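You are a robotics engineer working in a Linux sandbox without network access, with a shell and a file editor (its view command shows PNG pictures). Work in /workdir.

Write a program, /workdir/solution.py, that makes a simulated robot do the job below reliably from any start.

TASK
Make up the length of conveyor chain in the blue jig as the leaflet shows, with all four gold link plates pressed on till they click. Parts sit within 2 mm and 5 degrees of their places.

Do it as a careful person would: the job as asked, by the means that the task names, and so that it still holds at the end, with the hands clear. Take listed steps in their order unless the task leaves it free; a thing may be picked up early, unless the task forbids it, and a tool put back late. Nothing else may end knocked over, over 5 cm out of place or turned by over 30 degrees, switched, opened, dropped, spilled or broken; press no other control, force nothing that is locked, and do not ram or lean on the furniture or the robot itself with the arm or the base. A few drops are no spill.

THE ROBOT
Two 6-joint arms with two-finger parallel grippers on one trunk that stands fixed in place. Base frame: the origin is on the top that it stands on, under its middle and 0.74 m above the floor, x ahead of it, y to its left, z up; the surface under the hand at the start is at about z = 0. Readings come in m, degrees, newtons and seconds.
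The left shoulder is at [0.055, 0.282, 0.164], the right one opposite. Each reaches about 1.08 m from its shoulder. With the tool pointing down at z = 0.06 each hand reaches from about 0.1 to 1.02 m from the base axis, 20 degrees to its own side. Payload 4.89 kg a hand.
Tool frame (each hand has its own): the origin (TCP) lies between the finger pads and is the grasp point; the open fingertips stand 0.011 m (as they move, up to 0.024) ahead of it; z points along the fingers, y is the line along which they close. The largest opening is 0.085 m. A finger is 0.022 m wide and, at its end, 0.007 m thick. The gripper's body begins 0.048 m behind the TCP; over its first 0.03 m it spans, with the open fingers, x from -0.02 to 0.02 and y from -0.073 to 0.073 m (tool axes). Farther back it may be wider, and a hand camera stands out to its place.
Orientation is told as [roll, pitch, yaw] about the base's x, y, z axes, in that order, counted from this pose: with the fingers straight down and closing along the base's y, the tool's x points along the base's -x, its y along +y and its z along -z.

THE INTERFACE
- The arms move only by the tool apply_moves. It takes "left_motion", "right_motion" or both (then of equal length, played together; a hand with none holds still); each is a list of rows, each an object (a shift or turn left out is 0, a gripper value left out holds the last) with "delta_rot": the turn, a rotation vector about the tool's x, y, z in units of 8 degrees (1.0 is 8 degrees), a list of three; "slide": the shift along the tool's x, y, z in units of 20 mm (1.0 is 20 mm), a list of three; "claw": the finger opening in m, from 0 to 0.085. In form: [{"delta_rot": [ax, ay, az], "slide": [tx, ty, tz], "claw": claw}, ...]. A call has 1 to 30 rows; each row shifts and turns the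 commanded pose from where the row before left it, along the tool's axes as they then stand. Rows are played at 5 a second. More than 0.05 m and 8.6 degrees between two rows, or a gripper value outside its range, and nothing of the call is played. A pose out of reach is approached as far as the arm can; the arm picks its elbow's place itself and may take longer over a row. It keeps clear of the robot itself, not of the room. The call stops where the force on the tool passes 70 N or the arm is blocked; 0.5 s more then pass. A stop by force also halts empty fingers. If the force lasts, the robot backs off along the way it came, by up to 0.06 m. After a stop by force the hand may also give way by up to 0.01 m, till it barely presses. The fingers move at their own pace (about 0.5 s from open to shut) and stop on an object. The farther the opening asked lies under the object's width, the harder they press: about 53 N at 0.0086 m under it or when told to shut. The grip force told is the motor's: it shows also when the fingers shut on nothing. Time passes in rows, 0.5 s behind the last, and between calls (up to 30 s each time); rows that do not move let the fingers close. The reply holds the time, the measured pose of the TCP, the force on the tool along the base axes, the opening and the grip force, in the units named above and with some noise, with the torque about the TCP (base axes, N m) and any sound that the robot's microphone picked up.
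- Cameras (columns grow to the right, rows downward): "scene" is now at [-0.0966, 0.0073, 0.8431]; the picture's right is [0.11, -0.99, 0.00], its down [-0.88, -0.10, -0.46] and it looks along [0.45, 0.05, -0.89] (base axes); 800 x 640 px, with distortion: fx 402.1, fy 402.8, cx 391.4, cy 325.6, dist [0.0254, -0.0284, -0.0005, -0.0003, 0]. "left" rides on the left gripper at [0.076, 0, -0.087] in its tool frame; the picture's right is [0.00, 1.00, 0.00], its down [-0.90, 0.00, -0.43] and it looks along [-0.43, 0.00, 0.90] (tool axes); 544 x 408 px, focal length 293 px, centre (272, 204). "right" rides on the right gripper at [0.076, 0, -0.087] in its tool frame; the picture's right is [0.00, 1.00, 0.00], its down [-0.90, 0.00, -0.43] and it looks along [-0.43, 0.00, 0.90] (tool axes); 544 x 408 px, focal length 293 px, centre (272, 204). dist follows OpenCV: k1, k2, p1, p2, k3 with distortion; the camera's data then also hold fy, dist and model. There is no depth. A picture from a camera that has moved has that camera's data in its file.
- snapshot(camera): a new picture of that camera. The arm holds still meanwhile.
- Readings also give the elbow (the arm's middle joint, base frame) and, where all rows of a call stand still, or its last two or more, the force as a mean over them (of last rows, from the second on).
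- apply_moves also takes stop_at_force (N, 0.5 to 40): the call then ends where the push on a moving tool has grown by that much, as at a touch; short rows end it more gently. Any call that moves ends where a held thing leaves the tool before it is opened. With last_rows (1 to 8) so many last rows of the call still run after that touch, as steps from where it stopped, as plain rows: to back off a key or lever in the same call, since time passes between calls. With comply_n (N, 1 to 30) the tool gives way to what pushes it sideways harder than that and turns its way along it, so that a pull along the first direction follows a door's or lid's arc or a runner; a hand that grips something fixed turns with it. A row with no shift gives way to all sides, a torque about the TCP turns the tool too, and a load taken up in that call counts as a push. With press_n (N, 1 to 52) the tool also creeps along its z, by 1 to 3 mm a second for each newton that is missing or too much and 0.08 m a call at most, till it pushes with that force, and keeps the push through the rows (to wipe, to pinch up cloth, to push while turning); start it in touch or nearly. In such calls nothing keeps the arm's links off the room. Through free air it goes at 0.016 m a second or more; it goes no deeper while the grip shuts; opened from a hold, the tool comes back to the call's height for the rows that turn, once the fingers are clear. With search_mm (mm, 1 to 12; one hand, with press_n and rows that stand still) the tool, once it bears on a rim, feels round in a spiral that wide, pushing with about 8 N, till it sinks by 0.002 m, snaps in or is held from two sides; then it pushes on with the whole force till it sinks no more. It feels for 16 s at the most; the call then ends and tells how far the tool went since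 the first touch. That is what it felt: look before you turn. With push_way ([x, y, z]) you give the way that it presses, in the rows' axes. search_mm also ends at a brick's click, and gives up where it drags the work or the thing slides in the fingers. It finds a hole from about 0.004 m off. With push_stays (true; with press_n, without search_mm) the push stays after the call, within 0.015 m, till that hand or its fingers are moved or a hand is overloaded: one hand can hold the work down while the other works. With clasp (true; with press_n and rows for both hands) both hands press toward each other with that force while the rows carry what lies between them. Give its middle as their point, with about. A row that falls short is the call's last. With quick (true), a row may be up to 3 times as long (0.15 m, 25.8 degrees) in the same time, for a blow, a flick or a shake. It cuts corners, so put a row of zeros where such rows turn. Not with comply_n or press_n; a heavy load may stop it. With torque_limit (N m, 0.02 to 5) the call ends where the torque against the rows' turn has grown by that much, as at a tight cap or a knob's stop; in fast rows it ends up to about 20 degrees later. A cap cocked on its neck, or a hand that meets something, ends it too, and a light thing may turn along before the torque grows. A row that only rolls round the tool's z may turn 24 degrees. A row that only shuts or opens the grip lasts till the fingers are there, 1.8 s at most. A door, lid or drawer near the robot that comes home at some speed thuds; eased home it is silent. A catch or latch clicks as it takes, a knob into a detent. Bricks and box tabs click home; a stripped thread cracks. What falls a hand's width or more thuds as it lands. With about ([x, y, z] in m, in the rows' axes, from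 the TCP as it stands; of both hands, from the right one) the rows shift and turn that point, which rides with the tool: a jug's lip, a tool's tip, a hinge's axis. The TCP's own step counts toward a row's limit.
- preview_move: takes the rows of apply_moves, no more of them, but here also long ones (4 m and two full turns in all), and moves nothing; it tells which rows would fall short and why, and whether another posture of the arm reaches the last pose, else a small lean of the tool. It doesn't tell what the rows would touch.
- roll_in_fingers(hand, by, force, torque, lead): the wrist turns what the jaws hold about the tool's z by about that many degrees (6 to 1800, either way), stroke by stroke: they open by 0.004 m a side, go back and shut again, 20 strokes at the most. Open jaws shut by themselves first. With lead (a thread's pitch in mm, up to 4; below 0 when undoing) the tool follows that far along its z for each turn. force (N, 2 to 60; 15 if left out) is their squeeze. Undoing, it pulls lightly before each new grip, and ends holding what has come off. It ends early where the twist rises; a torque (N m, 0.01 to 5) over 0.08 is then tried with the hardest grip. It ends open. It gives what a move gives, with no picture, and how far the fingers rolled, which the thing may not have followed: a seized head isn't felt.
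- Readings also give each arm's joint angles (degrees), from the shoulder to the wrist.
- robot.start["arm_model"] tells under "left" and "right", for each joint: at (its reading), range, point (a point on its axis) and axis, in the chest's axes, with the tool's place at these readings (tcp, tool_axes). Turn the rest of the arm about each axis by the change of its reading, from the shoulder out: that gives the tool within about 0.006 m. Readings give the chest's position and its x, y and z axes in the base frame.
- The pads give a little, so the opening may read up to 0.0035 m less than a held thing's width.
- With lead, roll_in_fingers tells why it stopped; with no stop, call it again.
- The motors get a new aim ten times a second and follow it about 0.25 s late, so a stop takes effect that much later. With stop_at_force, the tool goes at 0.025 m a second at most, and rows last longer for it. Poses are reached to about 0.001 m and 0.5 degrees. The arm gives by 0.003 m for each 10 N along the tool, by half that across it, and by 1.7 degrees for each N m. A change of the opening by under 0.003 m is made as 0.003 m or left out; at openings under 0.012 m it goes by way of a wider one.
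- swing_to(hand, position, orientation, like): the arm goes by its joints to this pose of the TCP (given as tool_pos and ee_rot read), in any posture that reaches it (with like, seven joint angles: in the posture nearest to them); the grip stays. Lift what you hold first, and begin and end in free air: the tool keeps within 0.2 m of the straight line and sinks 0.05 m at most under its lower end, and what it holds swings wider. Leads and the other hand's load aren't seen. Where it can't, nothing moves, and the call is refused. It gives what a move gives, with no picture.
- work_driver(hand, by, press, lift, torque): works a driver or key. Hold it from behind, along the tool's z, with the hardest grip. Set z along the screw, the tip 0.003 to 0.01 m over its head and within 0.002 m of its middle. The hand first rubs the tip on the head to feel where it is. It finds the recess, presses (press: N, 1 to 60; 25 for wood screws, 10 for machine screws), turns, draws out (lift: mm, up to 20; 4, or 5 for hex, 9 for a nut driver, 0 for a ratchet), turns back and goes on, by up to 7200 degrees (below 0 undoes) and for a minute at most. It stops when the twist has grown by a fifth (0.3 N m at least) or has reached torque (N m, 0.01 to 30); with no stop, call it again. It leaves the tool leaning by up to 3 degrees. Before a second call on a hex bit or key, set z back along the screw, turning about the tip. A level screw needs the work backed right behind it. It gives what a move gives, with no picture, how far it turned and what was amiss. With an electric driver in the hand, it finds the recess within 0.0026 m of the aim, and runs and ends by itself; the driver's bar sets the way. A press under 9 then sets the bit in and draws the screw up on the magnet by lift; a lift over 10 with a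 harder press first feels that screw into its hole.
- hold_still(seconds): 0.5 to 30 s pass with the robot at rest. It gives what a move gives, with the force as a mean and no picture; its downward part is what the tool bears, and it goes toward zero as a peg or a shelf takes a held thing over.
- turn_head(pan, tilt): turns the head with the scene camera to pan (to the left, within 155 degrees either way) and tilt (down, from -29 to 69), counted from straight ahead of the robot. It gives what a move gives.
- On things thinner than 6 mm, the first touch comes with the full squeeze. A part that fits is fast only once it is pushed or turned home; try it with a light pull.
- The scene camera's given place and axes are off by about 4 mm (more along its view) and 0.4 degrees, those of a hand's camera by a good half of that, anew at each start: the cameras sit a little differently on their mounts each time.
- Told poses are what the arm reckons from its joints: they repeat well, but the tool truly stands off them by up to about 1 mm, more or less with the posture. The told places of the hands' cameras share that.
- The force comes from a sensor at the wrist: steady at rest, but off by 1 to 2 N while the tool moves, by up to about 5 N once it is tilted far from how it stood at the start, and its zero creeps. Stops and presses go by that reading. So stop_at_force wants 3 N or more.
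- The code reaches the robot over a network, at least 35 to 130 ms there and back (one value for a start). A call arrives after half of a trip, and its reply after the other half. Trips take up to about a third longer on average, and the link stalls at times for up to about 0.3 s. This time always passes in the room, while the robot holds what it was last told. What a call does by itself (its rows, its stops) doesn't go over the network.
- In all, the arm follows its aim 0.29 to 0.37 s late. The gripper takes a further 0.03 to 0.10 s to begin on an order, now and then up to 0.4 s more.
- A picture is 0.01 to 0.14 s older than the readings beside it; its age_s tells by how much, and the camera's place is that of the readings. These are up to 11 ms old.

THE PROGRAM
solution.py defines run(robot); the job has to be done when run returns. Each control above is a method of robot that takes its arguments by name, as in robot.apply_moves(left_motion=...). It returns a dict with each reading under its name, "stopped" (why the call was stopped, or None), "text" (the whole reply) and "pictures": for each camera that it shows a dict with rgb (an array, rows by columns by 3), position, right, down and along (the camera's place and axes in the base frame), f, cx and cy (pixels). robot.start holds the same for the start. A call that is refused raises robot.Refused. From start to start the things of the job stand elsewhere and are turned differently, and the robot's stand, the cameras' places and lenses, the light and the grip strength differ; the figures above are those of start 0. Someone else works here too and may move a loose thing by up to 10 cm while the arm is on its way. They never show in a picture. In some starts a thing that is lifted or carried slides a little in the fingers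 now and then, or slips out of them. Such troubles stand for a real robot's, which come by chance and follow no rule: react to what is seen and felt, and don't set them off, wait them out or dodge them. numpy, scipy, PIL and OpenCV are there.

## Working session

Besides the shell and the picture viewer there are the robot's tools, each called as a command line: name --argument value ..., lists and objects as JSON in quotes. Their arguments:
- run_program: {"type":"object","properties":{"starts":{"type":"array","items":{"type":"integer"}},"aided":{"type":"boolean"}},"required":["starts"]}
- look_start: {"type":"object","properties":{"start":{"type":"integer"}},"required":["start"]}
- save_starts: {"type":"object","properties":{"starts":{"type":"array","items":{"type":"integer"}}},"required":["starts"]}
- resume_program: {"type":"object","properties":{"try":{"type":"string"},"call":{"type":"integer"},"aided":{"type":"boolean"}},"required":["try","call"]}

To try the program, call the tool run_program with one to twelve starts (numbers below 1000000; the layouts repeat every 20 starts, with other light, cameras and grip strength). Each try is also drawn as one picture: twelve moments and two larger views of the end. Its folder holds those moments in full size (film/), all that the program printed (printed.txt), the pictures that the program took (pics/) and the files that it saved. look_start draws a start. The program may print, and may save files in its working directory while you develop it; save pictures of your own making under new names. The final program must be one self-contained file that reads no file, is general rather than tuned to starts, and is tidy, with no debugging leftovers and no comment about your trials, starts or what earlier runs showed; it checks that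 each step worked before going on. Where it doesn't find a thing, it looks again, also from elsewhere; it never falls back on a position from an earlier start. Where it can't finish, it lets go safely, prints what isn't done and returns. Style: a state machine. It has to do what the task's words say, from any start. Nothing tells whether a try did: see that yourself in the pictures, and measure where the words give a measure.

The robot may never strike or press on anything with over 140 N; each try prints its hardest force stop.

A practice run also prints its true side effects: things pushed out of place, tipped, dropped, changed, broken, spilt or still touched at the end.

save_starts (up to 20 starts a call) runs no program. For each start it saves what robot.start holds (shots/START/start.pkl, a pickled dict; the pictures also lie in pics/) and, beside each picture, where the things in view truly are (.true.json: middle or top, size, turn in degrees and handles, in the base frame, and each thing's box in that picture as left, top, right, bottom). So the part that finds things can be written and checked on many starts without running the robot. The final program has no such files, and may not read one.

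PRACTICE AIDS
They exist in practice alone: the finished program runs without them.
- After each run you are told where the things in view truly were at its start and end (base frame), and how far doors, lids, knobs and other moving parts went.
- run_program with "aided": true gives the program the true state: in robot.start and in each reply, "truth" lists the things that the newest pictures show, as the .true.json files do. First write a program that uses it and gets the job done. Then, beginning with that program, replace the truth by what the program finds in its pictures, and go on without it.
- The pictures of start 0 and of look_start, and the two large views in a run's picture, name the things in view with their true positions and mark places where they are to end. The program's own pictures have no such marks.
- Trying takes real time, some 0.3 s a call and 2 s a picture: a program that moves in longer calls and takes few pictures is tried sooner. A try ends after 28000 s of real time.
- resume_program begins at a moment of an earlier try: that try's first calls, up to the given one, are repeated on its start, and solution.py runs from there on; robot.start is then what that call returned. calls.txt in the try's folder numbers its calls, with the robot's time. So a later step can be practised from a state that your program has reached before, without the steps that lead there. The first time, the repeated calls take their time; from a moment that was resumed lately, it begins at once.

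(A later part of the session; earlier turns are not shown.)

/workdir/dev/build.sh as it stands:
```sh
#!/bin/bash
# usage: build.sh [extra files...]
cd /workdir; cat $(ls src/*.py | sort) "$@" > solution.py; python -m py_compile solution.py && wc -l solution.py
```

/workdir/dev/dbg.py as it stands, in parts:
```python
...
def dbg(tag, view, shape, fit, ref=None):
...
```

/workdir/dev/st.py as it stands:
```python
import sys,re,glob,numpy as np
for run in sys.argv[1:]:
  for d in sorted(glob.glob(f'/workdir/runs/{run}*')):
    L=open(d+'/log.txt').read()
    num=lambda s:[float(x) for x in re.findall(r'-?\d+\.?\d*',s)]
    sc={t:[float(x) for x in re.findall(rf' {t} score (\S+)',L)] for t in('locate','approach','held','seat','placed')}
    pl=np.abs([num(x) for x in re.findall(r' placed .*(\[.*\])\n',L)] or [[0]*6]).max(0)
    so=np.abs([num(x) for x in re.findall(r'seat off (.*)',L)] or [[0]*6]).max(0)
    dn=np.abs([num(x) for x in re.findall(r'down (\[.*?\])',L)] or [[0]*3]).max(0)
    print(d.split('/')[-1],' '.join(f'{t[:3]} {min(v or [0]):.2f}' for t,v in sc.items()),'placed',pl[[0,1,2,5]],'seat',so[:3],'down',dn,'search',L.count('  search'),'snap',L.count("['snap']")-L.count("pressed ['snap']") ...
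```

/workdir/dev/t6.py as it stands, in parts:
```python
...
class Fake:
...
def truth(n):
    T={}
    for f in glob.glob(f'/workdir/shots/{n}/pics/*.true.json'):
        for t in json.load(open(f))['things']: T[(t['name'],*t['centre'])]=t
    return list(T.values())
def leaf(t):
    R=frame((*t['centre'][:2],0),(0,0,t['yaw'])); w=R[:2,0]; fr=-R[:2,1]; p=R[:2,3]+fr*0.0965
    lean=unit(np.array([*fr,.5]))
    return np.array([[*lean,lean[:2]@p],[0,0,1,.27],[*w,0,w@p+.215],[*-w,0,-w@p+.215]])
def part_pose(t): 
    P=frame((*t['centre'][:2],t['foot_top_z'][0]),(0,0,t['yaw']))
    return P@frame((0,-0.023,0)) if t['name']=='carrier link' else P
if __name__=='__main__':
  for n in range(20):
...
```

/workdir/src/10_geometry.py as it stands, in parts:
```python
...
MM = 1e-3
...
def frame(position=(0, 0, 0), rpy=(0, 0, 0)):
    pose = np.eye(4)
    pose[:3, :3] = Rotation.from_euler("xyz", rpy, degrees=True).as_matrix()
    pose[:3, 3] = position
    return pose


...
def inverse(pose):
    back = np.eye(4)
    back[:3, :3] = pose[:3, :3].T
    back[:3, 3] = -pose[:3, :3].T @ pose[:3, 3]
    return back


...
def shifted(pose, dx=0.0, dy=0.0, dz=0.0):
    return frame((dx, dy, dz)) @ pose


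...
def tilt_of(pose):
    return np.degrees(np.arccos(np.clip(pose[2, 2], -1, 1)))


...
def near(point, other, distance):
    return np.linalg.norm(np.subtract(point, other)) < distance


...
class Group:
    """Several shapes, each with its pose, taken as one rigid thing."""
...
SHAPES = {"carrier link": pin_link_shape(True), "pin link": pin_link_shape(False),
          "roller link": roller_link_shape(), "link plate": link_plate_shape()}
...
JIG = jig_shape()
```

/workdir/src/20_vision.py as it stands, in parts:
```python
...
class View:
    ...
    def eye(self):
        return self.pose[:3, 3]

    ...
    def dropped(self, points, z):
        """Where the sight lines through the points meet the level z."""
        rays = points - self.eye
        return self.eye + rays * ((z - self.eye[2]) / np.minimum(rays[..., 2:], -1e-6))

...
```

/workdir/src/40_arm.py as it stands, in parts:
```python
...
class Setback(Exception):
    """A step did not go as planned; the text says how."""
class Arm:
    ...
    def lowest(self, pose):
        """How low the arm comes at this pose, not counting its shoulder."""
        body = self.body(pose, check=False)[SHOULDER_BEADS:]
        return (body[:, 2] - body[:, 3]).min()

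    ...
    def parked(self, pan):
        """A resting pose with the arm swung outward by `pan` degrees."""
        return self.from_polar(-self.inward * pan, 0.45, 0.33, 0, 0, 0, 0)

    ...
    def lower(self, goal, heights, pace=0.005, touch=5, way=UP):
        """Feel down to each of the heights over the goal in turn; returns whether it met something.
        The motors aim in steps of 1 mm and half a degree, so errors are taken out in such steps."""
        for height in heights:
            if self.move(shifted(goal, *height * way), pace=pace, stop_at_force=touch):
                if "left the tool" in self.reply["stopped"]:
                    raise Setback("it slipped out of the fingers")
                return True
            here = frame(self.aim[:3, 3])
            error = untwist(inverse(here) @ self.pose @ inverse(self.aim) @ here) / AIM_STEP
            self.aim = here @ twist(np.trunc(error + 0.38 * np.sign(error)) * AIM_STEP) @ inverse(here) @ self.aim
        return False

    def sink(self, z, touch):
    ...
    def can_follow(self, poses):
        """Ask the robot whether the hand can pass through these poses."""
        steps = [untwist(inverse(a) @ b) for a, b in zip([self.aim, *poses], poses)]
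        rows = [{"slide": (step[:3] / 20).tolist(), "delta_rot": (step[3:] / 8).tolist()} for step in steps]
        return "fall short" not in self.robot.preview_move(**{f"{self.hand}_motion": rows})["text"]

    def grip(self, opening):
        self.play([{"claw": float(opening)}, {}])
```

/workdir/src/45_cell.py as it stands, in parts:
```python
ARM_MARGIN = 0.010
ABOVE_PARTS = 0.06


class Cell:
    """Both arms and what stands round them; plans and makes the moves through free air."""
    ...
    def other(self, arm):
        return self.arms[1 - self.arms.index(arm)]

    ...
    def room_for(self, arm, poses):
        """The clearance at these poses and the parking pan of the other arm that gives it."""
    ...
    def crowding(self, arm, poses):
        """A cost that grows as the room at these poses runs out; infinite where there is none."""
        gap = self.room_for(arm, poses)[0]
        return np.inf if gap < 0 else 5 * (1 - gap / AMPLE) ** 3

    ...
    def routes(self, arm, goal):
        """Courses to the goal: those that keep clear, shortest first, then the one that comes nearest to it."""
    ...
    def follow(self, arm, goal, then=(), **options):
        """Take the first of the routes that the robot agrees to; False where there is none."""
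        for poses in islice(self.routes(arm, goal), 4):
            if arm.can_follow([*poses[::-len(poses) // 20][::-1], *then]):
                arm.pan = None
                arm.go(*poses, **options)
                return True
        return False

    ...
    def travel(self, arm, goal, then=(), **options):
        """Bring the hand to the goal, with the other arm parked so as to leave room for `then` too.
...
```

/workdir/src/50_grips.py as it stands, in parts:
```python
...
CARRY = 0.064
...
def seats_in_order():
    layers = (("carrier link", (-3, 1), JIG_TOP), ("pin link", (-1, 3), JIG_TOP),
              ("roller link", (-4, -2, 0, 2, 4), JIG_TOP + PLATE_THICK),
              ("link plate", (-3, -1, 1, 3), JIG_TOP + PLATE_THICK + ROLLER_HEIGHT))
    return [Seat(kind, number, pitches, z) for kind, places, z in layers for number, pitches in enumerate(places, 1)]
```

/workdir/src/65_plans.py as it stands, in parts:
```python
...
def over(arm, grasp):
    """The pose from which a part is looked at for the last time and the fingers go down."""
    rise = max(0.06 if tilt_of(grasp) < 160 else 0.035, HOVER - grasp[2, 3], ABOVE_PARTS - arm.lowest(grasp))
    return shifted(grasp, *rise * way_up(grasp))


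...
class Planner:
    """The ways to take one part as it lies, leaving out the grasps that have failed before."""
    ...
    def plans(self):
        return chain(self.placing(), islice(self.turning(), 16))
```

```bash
            raise Setback("it is not to be made out in the fingers")
        self.held = inverse(view.tool) @ fit.pose
        self.goal = self.jig_in(view, fit.pose) @ inverse(self.arm.jig) @ self.goal
        return self.insert

    def insert(self):
        arm, seat = self.arm, self.seat
        home, clicks = self.goal @ inverse(self.held), arm.clicks
        pocket = MATERIAL[seat.kind] == "steel"
        mouth, near_enough = (0.007, 0.002) if pocket else (JIG_TOP + PIN_HEIGHT - seat.z, 0.004)
        arm.go(shifted(home, dz=CARRY - seat.z))
        if arm.lower(home, (mouth + 0.009, mouth + 0.006, mouth + 0.003)):
            raise Setback("it met something on the way down")
        off = untwist(inverse(self.goal) @ arm.pose @ self.held)  # DBG
        arm.sink(home[2, 3] - 0.002, touch=10)
        print("  mouth", off[[0, 1, 3, 4, 5]], "down", untwist(inverse(self.goal) @ arm.pose @ self.held)[:3], arm.force)  # DBG
        if arm.pose[2, 3] - home[2, 3] > near_enough and arm.clicks == clicks:
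            arm.search()
            arm.sink(home[2, 3] - 0.003, touch=6)
            print("  search", untwist(inverse(self.goal) @ arm.pose @ self.held), arm.force)  # DBG
        seat.clicked = seat.filled = seat.kind == "link plate" and arm.clicks > clicks
        if not seat.clicked and (arm.pose[2, 3] - home[2, 3] > near_enough or not self.holding()):
            raise Setback("it did not go in")
        self.held, self.let_go_at = None, self.goal[:2, 3]
        arm.grip(self.plan.opening)
        if seat.kind == "link plate" and not seat.clicked:
            arm.go(shifted(arm.aim, dz=0.014))
            return self.press
        self.clear_off()
        return self.tick_off if seat.clicked else self.check

    def check(self):
        arm, seat = self.arm, self.seat
        arm.grip(WIDE_OPEN)
        view = arm.look()
        jig = self.jig_in(view, self.goal)
        view.screens.append((self.assembly, jig))
        fit = view.fit(SHAPES[seat.kind], seat.pose(jig), (1, 1, 1, 1, 1, 2))
        dbg("placed", view, SHAPES[seat.kind], fit, seat.pose(jig))  # DBG
        if fit.score < FAIR or not seat.holds(fit.pose, jig):
            raise Setback("it does not sit right")
        return self.tick_off

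    def return_to_plate(self):
        self.go_over_seat(PRESSING_HOLD)
        return self.press

    def press(self):
        """Push the plate home with the fingertips, which pass on either side of the pins."""
        arm, seat, clicks = self.arm, self.seat, self.arm.clicks
        top = max((self.goal @ PRESSING_HOLD @ turn for turn in (np.eye(4), HALF_TURN)),
                  key=lambda pose: pose[:3, 0] @ arm.aim[:3, 0])
        arm.go(at_height(top, arm.aim[2, 3]), claw=0.012)
        arm.lower(top, (0.009, 0.006, -0.004), pace=0.002)
        print("  touched", untwist(inverse(top) @ arm.pose), arm.force)  # DBG
        while arm.clicks == clicks and arm.force[2] < PRESS_LIMIT and top[2, 3] - arm.aim[2, 3] < 0.028:
            if arm.move(shifted(arm.aim, dz=-0.004), pace=0.002):
                break
        print("  pressed", [arm.clicks], untwist(inverse(top) @ arm.pose), arm.force, arm.opening, (arm.pose[2, 3] - arm.aim[2, 3]) / MM)  # DBG
        seat.presses += 1
        seat.clicked = arm.clicks > clicks
        seat.filled = seat.clicked or seat.presses >= PRESSES_PER_PLATE
        self.clear_off()
        if not seat.filled:
            raise Setback("it has not clicked")
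        return self.tick_off

    def tick_off(self):
        self.seat.filled, self.let_go_at = True, None
        self.leads = [lead for lead in self.leads if lead.radius < WIDE_SEARCH]
        self.misses, self.eyes = [], []
        return self.choose

    # troubles and endings

    def recover(self):
        """Get the hand into free air, then carry on from wherever things stand."""
        arm = self.arm
        arm.play([{}])
        if self.holding():
            arm.go(shifted(arm.aim, dz=max(CARRY - (arm.aim @ self.held)[2, 3], 0)), pace=0.01)
            self.tries += 1
            return self.bring if self.plan.landing is None and self.tries < TRIES_PER_GRIP and not self.spent else self.put_aside
        if self.held is not None:
            self.held, self.let_go_at = None, arm.pose[:2, 3]
            print("LOST at", arm.pose[:3, 3] / MM, arm.reply["time"])  # DBG
        if arm.aim[2, 3] < HOVER + 0.01:
            arm.grip(min(arm.opening + 0.008 * (arm.squeeze > 10), WIDE_OPEN))
            self.clear_off()
        if self.seat.filled:
            self.let_go_at = None
        return self.finish if self.spent else self.survey

    def put_aside(self):
        """Choose a free spot for the part in the fingers; each further try takes another."""
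        arm, here = self.arm, self.lead.spot
        rest = resting(self.seat.kind, UP if self.plan.landing is None else self.plan.landing[2, :3])
        spots = [spot for spot in self.table.free_spots() if self.plan.landing is None or not near(spot, self.plan.landing[:2, 3], 0.05)]
        landing = landing_for(self.cell, arm, arm.aim, inverse(self.held), rest, spots, self.table.clutter(here))
        self.plan.landing = frame((*here, self.floor)) @ rest if landing is None else landing
        return self.set_down

    def let_go(self):
        """The last resort: put whatever is held down on what lies under it, and draw back."""
        if self.holding():
            self.arm.move(at_height(self.arm.aim, 0.0), pace=0.005, stop_at_force=4)
            self.held = None
            self.arm.grip(self.plan.opening)
        self.clear_off()
        return None

    def finish(self):
        self.cell.park_both()
        return None


def run(robot):
    import contextlib  # DBG
    with open("log.txt", "w") as log, contextlib.redirect_stdout(log):  # DBG
        Job(robot).run()  # DBG
    print("".join(l[:100].rstrip() + "\n" for l in open("log.txt") if not l.startswith(("  ", "[", "calib")))[-600:]); return  # DBG
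    Job(robot).run()
E
dev/build.sh dev/dbg.py; python -m pyflakes solution.py 2>&1 | head; ls runs/012_start4/pics | head -5; cat dev/t5.py | head -30
```

```text
1704 solution.py
python3.13: No module named pyflakes
000_left.json
000_left.png
000_right.json
000_right.png
000_scene.json
from core import *
ims=[]
for k in range(4):
    v=hview(f'/workdir/runs/004_start0/post{k}.pkl')
    im=cv2.resize(np.clip(v.image[...,::-1]*1.8,0,255).astype(np.uint8),None,fx=1.6,fy=1.6)
    def line(a,b,c):
        P=v.project(np.linspace(a,b,20))*1.6; cv2.polylines(im,[P.astype(np.int32)],False,c,1)
    for x in (0.0,0.05,0.1):
        line((x,0,0),(x,0,.2),(0,255,255))
    for z in (0,0.05,0.1,0.15,0.2):
        line((-.1,0,z),(.1,0,z),(0,255,0))
    line((0,0,.1),(-.18,0,.7),(255,0,255))
    ims.append(np.ascontiguousarray(im[::-1,::-1]))
cv2.imwrite('/workdir/dev/a.png',mont(ims,2))
```

```bash
cd /workdir/dev; python - <<'E'
s=open('t6.py').read()
s=s[:s.index("if __name__")]
s+='''class FT:
    def __init__(s,T): s.T=T
    def clutter(s,but):
        P=np.array([[*t['centre'][:2],0.03,0.03] for t in s.T if t['name'].endswith(('link','plate')) and not near(t['centre'][:2],but,.06)]); return P
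    def free_spots(s): return [np.array(p) for p in ((.35,.3),(.35,-.3),(.45,0.4),(.45,-.4))]
def setup(n):
    c=Cell(Fake(n)); T=truth(n)
    c.solids=[leaf(t) for t in T if t['name']=='leaflet'][:1]+[np.array([[-1,0,0,-0.78]])]
    for a in c.arms: a.jig=frame((.33,0,0),(0,0,-90)); a.aim=a.parked(150); a.pan=150
    return c,T
if __name__=='__main__':
  for n in map(int,sys.argv[1:]):
    c,T=setup(n); seen=[]
    for t in T:
        if t['name'] not in SHAPES or any(near(t['centre'],s,.01) for s in seen): continue
        seen.append(t['centre'])
        P=part_pose(t); seat=[s for s in seats_in_order() if s.kind==t['name']][0]
        t0=time.time(); pl=Planner(c,FT(T),Group([(JIG,np.eye(4))]),frame((5,0,0)),seat,P,[]); p=next(pl.plans(),None)
        if p is None: print(n,t['name'],t['centre'],'NONE'); continue
        G=P@p.grip.hold; gap,pan=c.room_for(p.arm,[over(p.arm,G),G]); o=c.other(p.arm); o.aim=o.parked(pan)
        r=next(c.routes(p.arm,over(p.arm,G)),None); o.aim=o.parked(150)
        if gap<.015 or p.landing is not None or r is None or tilt_of(G)<175: print(n,t['name'],t['centre'],t['yaw'],p.arm.hand,'lean',round(180-tilt_of(G)),'gap',round(gap,3),pan,'land' if p.landing is not None else '', 'route',r and len(r),round(time.time()-t0,1))
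'''
open('t6.py','w').write(s)
E
(python t6.py 0 1 2 3 4 5 6 7 8 9 > o1.txt &  python t6.py 10 11 12 13 14 15 16 17 18 19 > o2.txt; wait); cat o1.txt o2.txt
```

```text
4 roller link [0.265, 0.568, 0.014] -62.0 left lean 20 gap 0.03 150  route 14 0.3
4 pin link [0.093, -0.042, 0.02] 75.0 left lean 20 gap 0.019 150  route 44 0.8
9 roller link [0.146, 0.27, 0.014] -143.0 right lean 0 gap 0.012 150  route 44 0.6
10 pin link [0.2, -0.421, 0.02] -112.0 left lean 0 gap 0.011 165  route 47 0.5
11 roller link [0.13, -0.039, 0.014] -137.0 right lean 20 gap 0.019 150  route 36 0.5
14 carrier link [0.167, -0.352, 0.02] 70.0 left lean 0 gap 0.008 150  route 45 0.5
16 roller link [0.12, 0.013, 0.014] -126.0 right lean 20 gap 0.021 150  route 43 0.7
17 roller link [0.115, 0.062, 0.014] -140.0 left lean 0 gap 0.009 150  route 39 0.5
18 roller link [0.13, 0.262, 0.014] -162.0 right lean 0 gap 0.012 150  route 48 0.7
18 roller link [0.12, 0.04, 0.014] -100.0 right lean 20 gap 0.026 150  route 47 1.2
```

run_program --starts '[4,10,14]'

```text
start 4: the program ran to its end; ended at 784 s after 477 calls; force stops 0; side effects: none; picture: runs/017_start4/film.png
truly, at the start (base frame, m): roller link middle [0.265, 0.568, 0.014], turned -62.0 degrees; roller link middle [0.333, 0.395, 0.014], turned -25.0 degrees; roller link middle [0.096, 0.191, 0.014], turned 26.0 degrees; carrier link middle [0.342, -0.247, 0.02], turned 106.0 degrees; pin link middle [0.081, -0.137, 0.02], turned -27.0 degrees; carrier link middle [0.242, -0.139, 0.02], turned 113.0 degrees; pin link middle [0.093, -0.042, 0.02], turned 75.0 degrees; link plate middle [0.438, 0.257, 0.016], turned -5.0 degrees; link plate middle [0.433, 0.2, 0.016], turned -5.0 degrees; link plate middle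 [0.427, 0.142, 0.016], turned -5.0 degrees; link plate middle [0.422, 0.084, 0.016], turned -5.0 degrees
truly, at the end (base frame, m): roller link middle [0.26, 0.013, 0.03], turned 89.0 degrees; roller link middle [0.26, 0.076, 0.03], turned -89.0 degrees; roller link middle [0.26, 0.14, 0.03], turned -92.0 degrees; roller link middle [0.26, 0.267, 0.03], turned 90.0 degrees; roller link middle [0.26, 0.203, 0.03], turned 91.0 degrees; carrier link middle [0.282, 0.109, 0.032], turned -90.0 degrees; pin link middle [0.26, 0.171, 0.032], turned 90.0 degrees; carrier link middle [0.283, 0.235, 0.032], turned -90.0 degrees; pin link middle [0.26, 0.045, 0.032], turned 90.0 degrees; link plate middle [0.26, 0.045, 0.047], turned 90.0 degrees; link plate middle [0.26, 0.235, 0.047], turned -90.0 degrees; link plate middle [0.26, 0.171, 0.047], turned -90.0 degrees; link plate middle [0.26, 0.109, 0.047], turned 90.0 degrees
carrier link 2: it is no longer where it was
link plate 2: stopped in row 3 (left hand): the held thing left the tool; the commanded pose is now
The chain is made up, with all four plates clicked on.

start 10: the program ran to its end; ended at 842 s after 495 calls; force stops 0; side effects: none; picture: runs/017_start10/film.png
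truly, at the start (base frame, m): roller link middle [0.058, 0.139, 0.014], turned -113.0 degrees; roller link middle [0.368, 0.204, 0.014], turned 64.0 degrees; roller link middle [0.572, 0.238, 0.014], turned 97.0 degrees; roller link middle [0.438, 0.232, 0.014], turned 42.0 degrees; roller link middle [0.123, 0.208, 0.014], turned 116.0 degrees; carrier link middle [0.147, -0.242, 0.02], turned 12.0 degrees; pin link middle [0.37, -0.207, 0.02], turned 104.0 degrees; carrier link middle [0.335, -0.331, 0.02], turned 170.0 degrees; pin link middle [0.2, -0.421, 0.02], turned -112.0 degrees; link plate middle [0.438, 0.043, 0.016], turned 0.0 degrees; link plate middle [0.438, -0.015, 0.016], turned 0.0 degrees; link plate middle [0.438, -0.073, 0.016], turned 0.0 degrees; link plate middle [0.437, -0.131, 0.016], turned 0.0 degrees; leaflet middle [0.643, -0.058, 0.133], turned -86.0 degrees; plate rest middle [0.438, -0.044, 0.007], turned -90.0 degrees
truly, at the end (base frame, m): roller link middle [0.26, -0.01, 0.03], turned -91.0 degrees; roller link middle [0.26, 0.117, 0.03], turned 90.0 degrees; roller link middle [0.26, -0.137, 0.03], turned 90.0 degrees; roller link middle [0.26, -0.074, 0.03], turned 91.0 degrees; roller link middle [0.26, 0.054, 0.03], turned 91.0 degrees; carrier link middle [0.283, 0.085, 0.032], turned -90.0 degrees; pin link middle [0.261, 0.022, 0.032], turned 90.0 degrees; carrier link middle [0.283, -0.042, 0.032], turned -90.0 degrees; pin link middle [0.261, -0.105, 0.032], turned -90.0 degrees; link plate middle [0.26, 0.085, 0.047], turned 90.0 degrees; link plate middle [0.261, 0.022, 0.047], turned 90.0 degrees; link plate middle [0.26, -0.042, 0.047], turned 90.0 degrees; link plate middle [0.261, -0.105, 0.047], turned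 90.0 degrees
pin link 1: it does not lie where it seemed to
pin link 2: the fingers did not get hold of it
The chain is made up, with all four plates clicked on.

start 14: the program ran to its end; ended at 672 s after 411 calls; force stops 0; side effects: none; picture: runs/017_start14/film.png
truly, at the start (base frame, m): roller link middle [0.341, 0.261, 0.014], turned -81.0 degrees; roller link middle [0.448, 0.194, 0.014], turned 10.0 degrees; roller link middle [0.333, 0.397, 0.014], turned -61.0 degrees; roller link middle [0.155, 0.29, 0.014], turned -43.0 degrees; roller link middle [0.179, 0.068, 0.014], turned -110.0 degrees; carrier link middle [0.202, -0.12, 0.02], turned 12.0 degrees; pin link middle [0.276, -0.318, 0.02], turned -145.0 degrees; carrier link middle [0.167, -0.352, 0.02], turned 70.0 degrees; pin link middle [0.431, -0.239, 0.02], turned -83.0 degrees; link plate middle [0.502, 0.057, 0.016], turned -13.0 degrees; link plate middle [0.489, 0.001, 0.016], turned -13.0 degrees; link plate middle [0.476, -0.056, 0.016], turned -13.0 degrees; link plate middle [0.462, -0.112, 0.016], turned -13.0 degrees; leaflet middle [0.688, -0.033, 0.133], turned -95.0 degrees; plate rest middle [0.482, -0.027, 0.007], turned -103.0 degrees
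truly, at the end (base frame, m): roller link middle [0.31, -0.06, 0.03], turned -90.0 degrees; roller link middle [0.31, 0.003, 0.03], turned -90.0 degrees; roller link middle [0.31, -0.187, 0.03], turned -90.0 degrees; roller link middle [0.311, -0.123, 0.03], turned -90.0 degrees; roller link middle [0.31, 0.067, 0.03], turned -90.0 degrees; carrier link middle [0.333, 0.035, 0.032], turned -90.0 degrees; pin link middle [0.311, -0.155, 0.032], turned -90.0 degrees; carrier link middle [0.333, -0.091, 0.032], turned -90.0 degrees; pin link middle [0.311, -0.028, 0.032], turned -90.0 degrees; link plate middle [0.311, -0.155, 0.047], turned -90.0 degrees; link plate middle [0.31, 0.035, 0.047], turned -90.0 degrees; link plate middle [0.311, -0.028, 0.047], turned 90.0 degrees; link plate middle [0.311, -0.091, 0.047], turned 90.0 degrees
The chain is made up, with all four plates clicked on.
```

```bash
cd /workdir; python dev/st.py 017; grep -n -B8 -A14 "did not get hold" runs/017_start10/log.txt | cut -c1-210; grep -n -B5 "does not lie" runs/017_start10/log.txt | cut -c1-200
```

```text
017_start10 loc 0.16 app 0.81 hel 0.76 sea 0.72 pla 0.64 placed [0.51 0.59 0.52 0.45] seat [0.86 0.43 0.4 ] down [1.06 0.52 3.57] search 1 snap 4 press [26, 27, 28, 40]
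017_start14 loc 0.82 app 0.85 hel 0.75 sea 0.69 pla 0.67 placed [0.67 0.73 0.39 0.24] seat [0.47 0.43 0.66] down [0.71 1.06 1.78] search 0 snap 4 press [18, 27, 20, 39]
017_start4 loc 0.82 app 0.20 hel 0.72 sea 0.68 pla 0.70 placed [0.5  0.86 0.54 0.37] seat [0.35 0.47 0.44] down [0.62 1.07 2.73] search 0 snap 4 press [30, 41, 35, 34]
61-  #30 seat score 0.79 n 715 at [260.39 -10.18   0.81] yaw -89.9 tilt 0.4 
62-  seat off [-0.59 -0.25  0.29  0.13 -0.21  0.06]
63-  #31 placed score 0.85 n 133 at [260.21  21.88  12.99] yaw -89.9 tilt 0.2 [-0.36 -0.21  0.05  0.14 -0.15  0.03]
64-[272.5] locate pin link 2
65-  #32 locate score 0.96 n 104 at [ 200.3  -420.99    0.77] yaw 68.4 tilt 0.0 
66-  grip 2.2 left 0.0413 0 None
67-  #33 approach score 0.87 n 138 at [ 199.86 -420.55    0.71] yaw 68.3 tilt 0.0 [ 0.25  0.57 -0.06  0.04  0.01 -0.12]
68-  gripped 0.0 49.3 [  0.9    0.12 -26.8    0.22   0.04  -0.17]
69:pin link 2: the fingers did not get hold of it
70-[324.6] survey pin link 2
71-[('lin', 455, 42, 0), ('lin', 455, -17, 0), ('lin', 455, -76, 0), ('lin', 454, -135, 0), ('rol', 593, 241, 0), ('rol', 134, 209, 0), ('rol', 384, 205, 0), ('rol', 455, 235, 0), ('rol', 70, 140, 0), ('pin', 2
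72-[345.9] locate pin link 2
73-  #34 locate score 0.86 n 137 at [ 200.01 -420.49   -0.05] yaw 68.3 tilt 0.0 
74-  grip 0.4 left 0.0095 8 (array([ 0.41, -0.36, -0.  ]), 0, 8)
75-  #35 approach score 0.87 n 120 at [ 199.76 -420.89    0.  ] yaw 68.4 tilt 0.0 [-0.47  0.09  0.06  0.01 -0.    0.04]
76-  gripped 0.0101 60.9 [-0.17  0.11  0.09 -0.19  0.3  -0.05]
77-  landed [-1.02 -0.4   0.15 -0.23  0.2   0.2 ] [ 0.9 -0.4  1.2]
78-[400.5] locate pin link 2
79-  #36 locate score 0.84 n 120 at [ 414.36 -363.08   -0.08] yaw 89.8 tilt 0.0 
80-  grip 0.1 left 0.0413 0 None
81-  #37 approach score 0.81 n 138 at [ 414.13 -362.93   -0.07] yaw 89.9 tilt 0.0 [ 0.15  0.23  0.    0.01 -0.01  0.04]
82-  gripped 0.0415 60.7 [-0.35 -0.18  0.22 -0.2  -0.23  0.16]
83-  #38 held score 0.82 n 108 at [ 261.83 -103.91   63.92] yaw 89.9 tilt 0.1 [-0.06  0.41  0.31  0.22  0.07  0.18]
44-  #22 placed score 0.87 n 211 at [260.14 -42.27  12.38] yaw -90.3 tilt 0.2 [ 0.42  0.03  0.52 -0.05  0.09 -0.13]
45-[194.0] locate pin link 1
46-  #23 locate score 0.16 n 137 at [ 415.49 -186.12   -0.1 ] yaw 59.5 tilt 0.0 
47-  #24 search score 0.24 n 145 at [ 424.39 -162.     12.23] yaw -2.3 tilt 104.0 
48-  #25 search score 0.24 n 145 at [ 424.39 -162.     12.23] yaw -2.3 tilt 104.0 
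49:pin link 1: it does not lie where it seemed to
```

View /workdir/runs/017_start10/film.png

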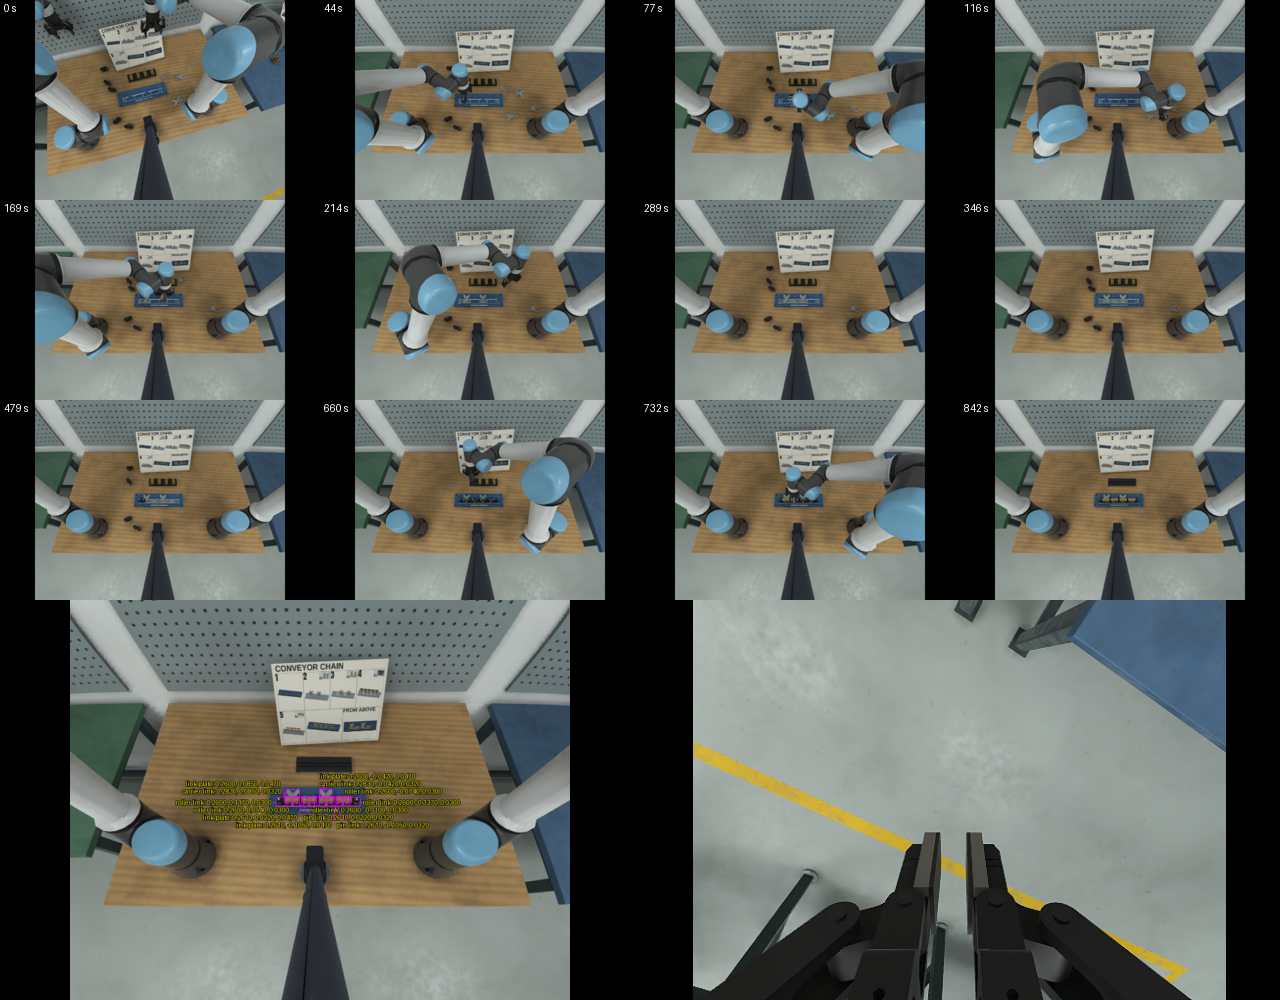

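```bash
cd /workdir; awk -F'[ ]+' '1' runs/017_start10/calls.txt | grep -n "" | sed -n 1,3p | cut -c1-200; python - <<'E'
import re
for l in open('/workdir/runs/017_start10/calls.txt'):
    m=re.findall(r'(\d+\.?\d*) s',l)
    if m and 295<float(m[0])<322: print(l[:330].rstrip())
E
grep -n -A3 "  search \[" runs/017_start10/log.txt | cut -c1-200;  grep -n -B5 "  search \[" runs/017_start10/log.txt | cut -c1-200
```

```text
1:1 1.4 s apply_moves
2:2 2.8 s apply_moves
3:3 4.0 s turn_head
153 296.6 s apply_moves
154 303.4 s apply_moves
155 309.3 s apply_moves
156 309.4 s snapshot
157 311.0 s apply_moves
158 312.4 s apply_moves
159 313.5 s apply_moves
160 314.7 s apply_moves
161 318.4 s apply_moves
162 320.0 s apply_moves
163 320.9 s apply_moves
41:  search [ 0.34  0.09  0.77 -0.4   1.01 -0.2 ] [0.5 0.1 1.1]
42-  #21 seat score 0.82 n 532 at [260.15 -10.11  -0.17] yaw -90.1 tilt 0.1 
43-  seat off [ 0.12  0.29 -0.03 -0.16 -0.02 -0.08]
44-  #22 placed score 0.87 n 211 at [260.14 -42.27  12.38] yaw -90.3 tilt 0.2 [ 0.42  0.03  0.52 -0.05  0.09 -0.13]
36-  #19 held score 0.84 n 173 at [261.62 -41.74  63.09] yaw -89.9 tilt 0.3 [ 0.09 -0.13 -0.51 -0.33 -0.07  0.49]
37-  #20 seat score 0.81 n 514 at [259.97 -10.27  -0.25] yaw -90.1 tilt 0.1 
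38-  seat off [ 0.29  0.12 -0.16 -0.14  0.05 -0.06]
39-  mouth [ 0.71 -0.04 -0.01 -0.29 -0.31] down [ 1.06 -0.24  3.57] [0.9 0.4 1.1]
40-  ! 188.3 [] stopped in row 2 (left hand): it sank and bears again, or is held from two sides; the commanded pose is now the measured one [260.3 -43.1  55.2] 0.0415
41:  search [ 0.34  0.09  0.77 -0.4   1.01 -0.2 ] [0.5 0.1 1.1]
```

```bash
cd /workdir; cat > dev/m_p.py <<'E'

def run(robot):
    r=robot.start
    print(r["left_tool_pos"],r["left_ee_rot"],r["left_joint angles"])
    print(robot.preview_move(left_motion=[{"slide":[0,0,2.1]}])["text"][:700])
    print(robot.preview_move(left_motion=[{"slide":[0,0,.35]}]*6)["text"][:700])
    r=robot.apply_moves(left_motion=[{"slide":[0,0,.35]}]*6+[{}],stop_at_force=5)
    print(r["stopped"],r["text"][:900])
E
dev/build.sh dev/dbg.py dev/m_p.py
```

```text
1712 solution.py
```

resume_program --try "017_start10" --call 158

```text
start 10: the program ran to its end; ended at 315 s after 3 calls; force stops 0; side effects: none; picture: runs/018_start10/film.png
truly, at the start (base frame, m): roller link middle [0.058, 0.139, 0.014], turned -113.0 degrees; roller link middle [0.368, 0.204, 0.014], turned 64.0 degrees; roller link middle [0.572, 0.238, 0.014], turned 97.0 degrees; roller link middle [0.438, 0.232, 0.014], turned 42.0 degrees; roller link middle [0.123, 0.208, 0.014], turned 116.0 degrees; carrier link middle [0.147, -0.242, 0.02], turned 12.0 degrees; pin link middle [0.37, -0.207, 0.02], turned 104.0 degrees; carrier link middle [0.335, -0.331, 0.02], turned 170.0 degrees; pin link middle [0.2, -0.421, 0.02], turned -112.0 degrees; link plate middle [0.438, 0.043, 0.016], turned 0.0 degrees; link plate middle [0.438, -0.015, 0.016], turned 0.0 degrees; link plate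 middle [0.438, -0.073, 0.016], turned 0.0 degrees; link plate middle [0.437, -0.131, 0.016], turned 0.0 degrees; leaflet middle [0.643, -0.058, 0.133], turned -86.0 degrees; plate rest middle [0.438, -0.044, 0.007], turned -90.0 degrees
truly, at the end (base frame, m): roller link middle [0.368, 0.204, 0.014], turned 64.0 degrees; roller link middle [0.572, 0.238, 0.014], turned 97.0 degrees; roller link middle [0.438, 0.232, 0.014], turned 42.0 degrees; carrier link middle [0.283, -0.042, 0.032], turned -90.0 degrees; pin link middle [0.2, -0.421, 0.02], turned -112.0 degrees
[0.2016, -0.42, 0.0781] [-0.2, 0.0, 158.5] [71.4, 57.1, 0.0, 43.8, 100.7, 90.2, -130.0]
every row is in reach
every row is in reach
None time: 315.2
left_tool_pos: [0.2017, -0.42, 0.0357]
left_ee_rot: [-0.2, 0.0, 158.5]
left_force: [0.5, -0.2, 0.8]
left_moment: [0.03, 0.07, 0.0]
left_grip_width: 0.0492
left_gripper_force: 0.0
left_joint angles: [71.4, 59.0, 0.0, 46.6, 105.4, 90.2, -130.0]
left_elbow: [0.169, 0.0731, 0.3829]
right_tool_pos: [-0.34, -0.6638, 0.3319]
right_ee_rot: [-0.2, -0.1, -165.2]
right_force: [0.2, -0.2, -0.3]
right_moment: [0.02, 0.06, -0.01]
right_grip_width: 0.0852
right_gripper_force: 0.1
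right_joint angles: [-165.2, -5.9, 0.0, 97.8, 92.0, 90.2, 0.0]
right_elbow: [0.1042, -0.4159, 0.5872]
left joints allow a turn about the tool's z of: [10.0, -70.0]
chest position: [-0.0001, -0.0001, 0.1639]
chest axes: [[1.0, 0.0, 0.0], [0.0, 1.0, 0.0], [0.0, 0.0, 1.0]]
head pan, tilt: [-0.1, 66.0]
```

```bash
cd /workdir; cat > dev/m_p.py <<'E'

def run(robot):
    r=robot.start
    t=r["text"]; print(r["stopped"], t[:420], '...', t[t.find("right_elbow"):][:600])
    print(robot.preview_move(left_motion=[{"slide":[0,0,1]}])["text"][:700])
E
dev/build.sh dev/dbg.py dev/m_p.py
```

```text
1709 solution.py
```

resume_program --try "017_start10" --call 160

```text
start 10: the program ran to its end; ended at 315 s after 1 calls; force stops 0; side effects: none; picture: runs/019_start10/film.png
truly, at the start (base frame, m): roller link middle [0.058, 0.139, 0.014], turned -113.0 degrees; roller link middle [0.368, 0.204, 0.014], turned 64.0 degrees; roller link middle [0.572, 0.238, 0.014], turned 97.0 degrees; roller link middle [0.438, 0.232, 0.014], turned 42.0 degrees; roller link middle [0.123, 0.208, 0.014], turned 116.0 degrees; carrier link middle [0.147, -0.242, 0.02], turned 12.0 degrees; pin link middle [0.37, -0.207, 0.02], turned 104.0 degrees; carrier link middle [0.335, -0.331, 0.02], turned 170.0 degrees; pin link middle [0.2, -0.421, 0.02], turned -112.0 degrees; link plate middle [0.438, 0.043, 0.016], turned 0.0 degrees; link plate middle [0.438, -0.015, 0.016], turned 0.0 degrees; link plate middle [0.438, -0.073, 0.016], turned 0.0 degrees; link plate middle [0.437, -0.131, 0.016], turned 0.0 degrees; leaflet middle [0.643, -0.058, 0.133], turned -86.0 degrees; plate rest middle [0.438, -0.044, 0.007], turned -90.0 degrees
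truly, at the end (base frame, m): roller link middle [0.368, 0.204, 0.014], turned 64.0 degrees; roller link middle [0.572, 0.238, 0.014], turned 97.0 degrees; roller link middle [0.438, 0.232, 0.014], turned 42.0 degrees; carrier link middle [0.283, -0.042, 0.032], turned -90.0 degrees; pin link middle [0.2, -0.421, 0.02], turned -112.0 degrees
None time: 314.7
left_tool_pos: [0.2007, -0.4211, 0.0698]
left_ee_rot: [-0.2, 0.0, 158.5]
left_force: [1.3, 0.0, 0.6]
left_moment: [0.01, 0.19, 0.02]
left_grip_width: 0.0492
left_gripper_force: 0.0
left_joint angles: [71.5, 57.6, 0.0, 44.1, 101.5, 90.2, -129.9]
left_elbow: [0.167, 0.077, 0.3922]
left hand out of reach, approached as far as the arm can: row 2 (row 2: the arm would meet the other arm; short by 0.004 m and 0 ... right_elbow: [0.1042, -0.4159, 0.5872]
left joints allow a turn about the tool's z of: [20.0, 0.0]
chest position: [-0.0001, -0.0001, 0.1639]
chest axes: [[1.0, 0.0, 0.0], [0.0, 1.0, 0.0], [0.0, 0.0, 1.0]]
head pan, tilt: [-0.1, 66.0]
every row is in reach
```

```bash
cd /workdir; python - <<'E'
def sub(f,a,b):
    s=open(f).read(); assert s.count(a)==1,(f,a,s.count(a)); open(f,'w').write(s.replace(a,b))
a='src/40_arm.py'
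sub(a,'''                return True
            here = frame(self.aim[:3, 3])
''','''                return True
            if "out of reach" in self.reply["text"]:
                self.aim = self.pose
                raise Setback(f"the {self.hand} arm cannot get down there")
            here = frame(self.aim[:3, 3])
''')
c='src/45_cell.py'
sub(c,'''        """Take the first of the routes that the robot agrees to; False where there is none."""
        for poses in islice(self.routes(arm, goal), 4):
            if arm.can_follow([*poses[::-len(poses) // 20][::-1], *then]):
''','''        """Take the first route that the robot agrees to, with leeway for `then`; False where there is none."""
        sways = [shifted(pose, *sway) for last in then for pose in (goal, last) for sway in LEEWAY]
        for poses in islice(self.routes(arm, goal), 4):
            if arm.can_follow([*poses[::-len(poses) // 20][::-1], *sways]):
''')
sub(c,'ABOVE_PARTS = 0.06\n','ABOVE_PARTS = 0.06\nLEEWAY = np.array([(1, 1), (1, -1), (-1, -1), (-1, 1)]) * 2.5 * MM\n')
E
cat > dev/m_drop.py <<'E'

class DropJob(Job):
    def __init__(self, robot):
        super().__init__(robot)
        self.rng = np.random.default_rng(int(abs(sum(robot.start["left_tool_pos"]) + robot.start["pictures"]["scene"]["f"]) * 1e4) + SEED)
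        self.dropped = set()

    def bring(self):
        key = (self.seat.kind, self.seat.number)
        if key in self.dropped or self.rng.random() > RATE:
            self.dropped.add(key)
            return super().bring()
        self.dropped.add(key)
        r, arm = self.rng, self.arm
        for _ in range(20):
            if r.random() < OVER_JIG:
                part = arm.jig @ frame((r.uniform(-.19, .19), r.uniform(-.05, .08), CARRY - .002), (0, 0, r.uniform(0, 360)))
            else:
                spots = self.table.free_spots()
                part = frame((*spots[r.integers(len(spots))], .08), (0, 0, r.uniform(0, 360))) @ frame(rpy=(r.choice([-1, 1]) * r.uniform(35, 65), r.uniform(-20, 20), 0))
            tool = part @ inverse(self.held)
            if arm.lowest(tool) > .058 and self.cell.crowding(arm, [tool]) < .1 and self.cell.travel(arm, tool):
                break
        print("  DROP", self.seat, (inverse(arm.jig) @ part)[:3, 3] / MM, round(tilt_of(part)))
        arm.grip(.085)
        raise Setback("test drop")


def run(robot):
    import contextlib
    with open("log.txt", "w") as log, contextlib.redirect_stdout(log):
        DropJob(robot).run()
    print("".join(l[:80].rstrip() + "\n" for l in open("log.txt") if not l.startswith(("  ", "[", "calib", "LOST")) and "test drop" not in l)[-900:])
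E
cat > dev/drop.sh <<'E'
#!/bin/bash
echo -e "\nSEED, RATE, OVER_JIG = $1, $2, $3" > /workdir/dev/params.py
/workdir/dev/build.sh dev/dbg.py dev/params.py dev/m_drop.py
E
chmod +x dev/drop.sh; dev/drop.sh 0 1.0 0.0
```

```text
1744 solution.py
```

run_program --starts '[0,5]'

```text
start 0: the program ran to its end; ended at 2531 s after 1350 calls; force stops 1, the hardest at 70 N; side effects: none; picture: runs/020_start0/film.png
truly, at the start (base frame, m): roller link middle [0.195, 0.066, 0.014], turned 16.0 degrees; roller link middle [0.217, 0.149, 0.014], turned -173.0 degrees; roller link middle [0.615, 0.288, 0.014], turned 36.0 degrees; roller link middle [0.253, 0.268, 0.014], turned -24.0 degrees; roller link middle [0.347, 0.426, 0.014], turned 41.0 degrees; carrier link middle [0.433, -0.18, 0.02], turned -48.0 degrees; pin link middle [0.118, -0.201, 0.02], turned 69.0 degrees; carrier link middle [0.259, -0.345, 0.02], turned 175.0 degrees; pin link middle [0.185, -0.052, 0.02], turned -65.0 degrees; link plate middle [0.491, 0.15, 0.016], turned -3.0 degrees; link plate middle [0.489, 0.092, 0.016], turned -3.0 degrees; link plate middle [0.486, 0.034, 0.016], turned -3.0 degrees; link plate middle [0.483, -0.024, 0.016], turned -3.0 degrees; leaflet middle [0.677, -0.07, 0.133], turned -92.0 degrees; plate rest middle [0.487, 0.063, 0.007], turned -93.0 degrees
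truly, at the end (base frame, m): roller link middle [0.311, 0.104, 0.03], turned -91.0 degrees; roller link middle [0.31, 0.167, 0.03], turned 91.0 degrees; roller link middle [0.31, -0.024, 0.03], turned 90.0 degrees; roller link middle [0.31, 0.04, 0.03], turned -90.0 degrees; roller link middle [0.31, -0.087, 0.03], turned -88.0 degrees; carrier link middle [0.333, 0.008, 0.032], turned -91.0 degrees; pin link middle [0.31, -0.055, 0.032], turned -90.0 degrees; carrier link middle [0.333, 0.136, 0.032], turned -90.0 degrees; pin link middle [0.31, 0.072, 0.032], turned 89.0 degrees; link plate middle [0.311, 0.136, 0.047], turned 90.0 degrees; link plate middle [0.31, 0.072, 0.047], turned 90.0 degrees; link plate middle [0.31, -0.055, 0.047], turned 90.0 degrees; link plate middle [0.31, 0.008, 0.047], turned 90.0 degrees
k 2: stopped in row 5 (right hand): the held thing left the tool; the
roller link 4: it does not lie where it seemed to
link plate 1: it has not clicked
link plate 1: stopped in row 4 (right hand): the held thing left the tool; the c
link plate 2: it has not clicked
link plate 2: it has not clicked
link plate 2: stopped in row 4 (right hand): the held thing left the tool; the c
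link plate 3: it has not clicked
link plate 3: stopped in row 4 (right hand): the held thing left the tool; the c
link plate 3: stopped in row 4 (right hand): the held thing left the tool; the c
link plate 4: stopped in row 4 (right hand): the held thing left the tool; the c
link plate 4: stopped in row 4 (right hand): the held thing left the tool; the c
link plate 4: stopped in row 4 (right hand): the held thing left the tool; the c
Not done: link plate 1 was not heard to click, link plate 2 was not heard to cli

start 5: the program ran to its end; ended at 1160 s after 504 calls; force stops 0; side effects: none; picture: runs/020_start5/film.png
truly, at the start (base frame, m): roller link middle [0.24, 0.053, 0.014], turned 128.0 degrees; roller link middle [0.21, 0.187, 0.014], turned -152.0 degrees; roller link middle [0.473, 0.255, 0.014], turned -148.0 degrees; roller link middle [0.148, 0.253, 0.014], turned 13.0 degrees; roller link middle [0.388, 0.488, 0.014], turned -87.0 degrees; carrier link middle [0.364, -0.254, 0.02], turned -168.0 degrees; pin link middle [0.202, -0.307, 0.02], turned 122.0 degrees; pin link middle [0.207, -0.081, 0.02], turned -28.0 degrees; link plate middle [0.479, 0.162, 0.016], turned -11.0 degrees; link plate middle [0.468, 0.105, 0.016], turned -11.0 degrees; link plate middle [0.458, 0.048, 0.016], turned -11.0 degrees; link plate middle [0.447, -0.009, 0.016], turned -11.0 degrees; leaflet middle [0.667, 0.052, 0.133], turned -88.0 degrees; plate rest middle [0.463, 0.077, 0.007], turned -101.0 degrees
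truly, at the end (base frame, m): roller link middle [0.24, 0.053, 0.014], turned 128.0 degrees; roller link middle [0.239, 0.266, 0.014], turned -154.0 degrees; roller link middle [0.473, 0.255, 0.014], turned -148.0 degrees; roller link middle [0.148, 0.253, 0.014], turned 13.0 degrees; roller link middle [0.388, 0.488, 0.014], turned -87.0 degrees; carrier link middle [0.168, 0.365, 0.023], turned -151.0 degrees; pin link middle [0.202, -0.307, 0.02], turned 122.0 degrees; carrier link middle [0.333, 0.135, 0.032], turned -90.0 degrees; pin link middle [0.207, -0.081, 0.02], turned -28.0 degrees; link plate middle [0.479, 0.162, 0.016], turned -11.0 degrees; link plate middle [0.468, 0.105, 0.016], turned -11.0 degrees; link plate middle [0.458, 0.048, 0.016], turned -11.0 degrees; link plate middle [0.447, -0.009, 0.016], turned -11.0 degrees
seemed to
carrier link 1: it does not lie where it seemed to
carrier link 1: it does not lie where it seemed to
carrier link 2: it does not lie where it seemed to
carrier link 2: it does not lie where it seemed to
carrier link 2: no hand has room to take it
carrier link 2: it does not lie where it seemed to
carrier link 2: it does not lie where it seemed to
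carrier link 2: it does not lie where it seemed to
carrier link 2: it does not lie where it seemed to
carrier link 2: it does not lie where it seemed to
carrier link 2: it does not lie where it seemed to
carrier link 2: it does not lie where it seemed to
carrier link 2: it does not lie where it seemed to
carrier link 2: it does not lie where it seemed to
carrier link 2: it does not lie where it seemed to
carrier link 2: it does not lie where it seemed to
Not done: carrier link 2 is not in place, pin link 1 is not in place, pin link 2
```

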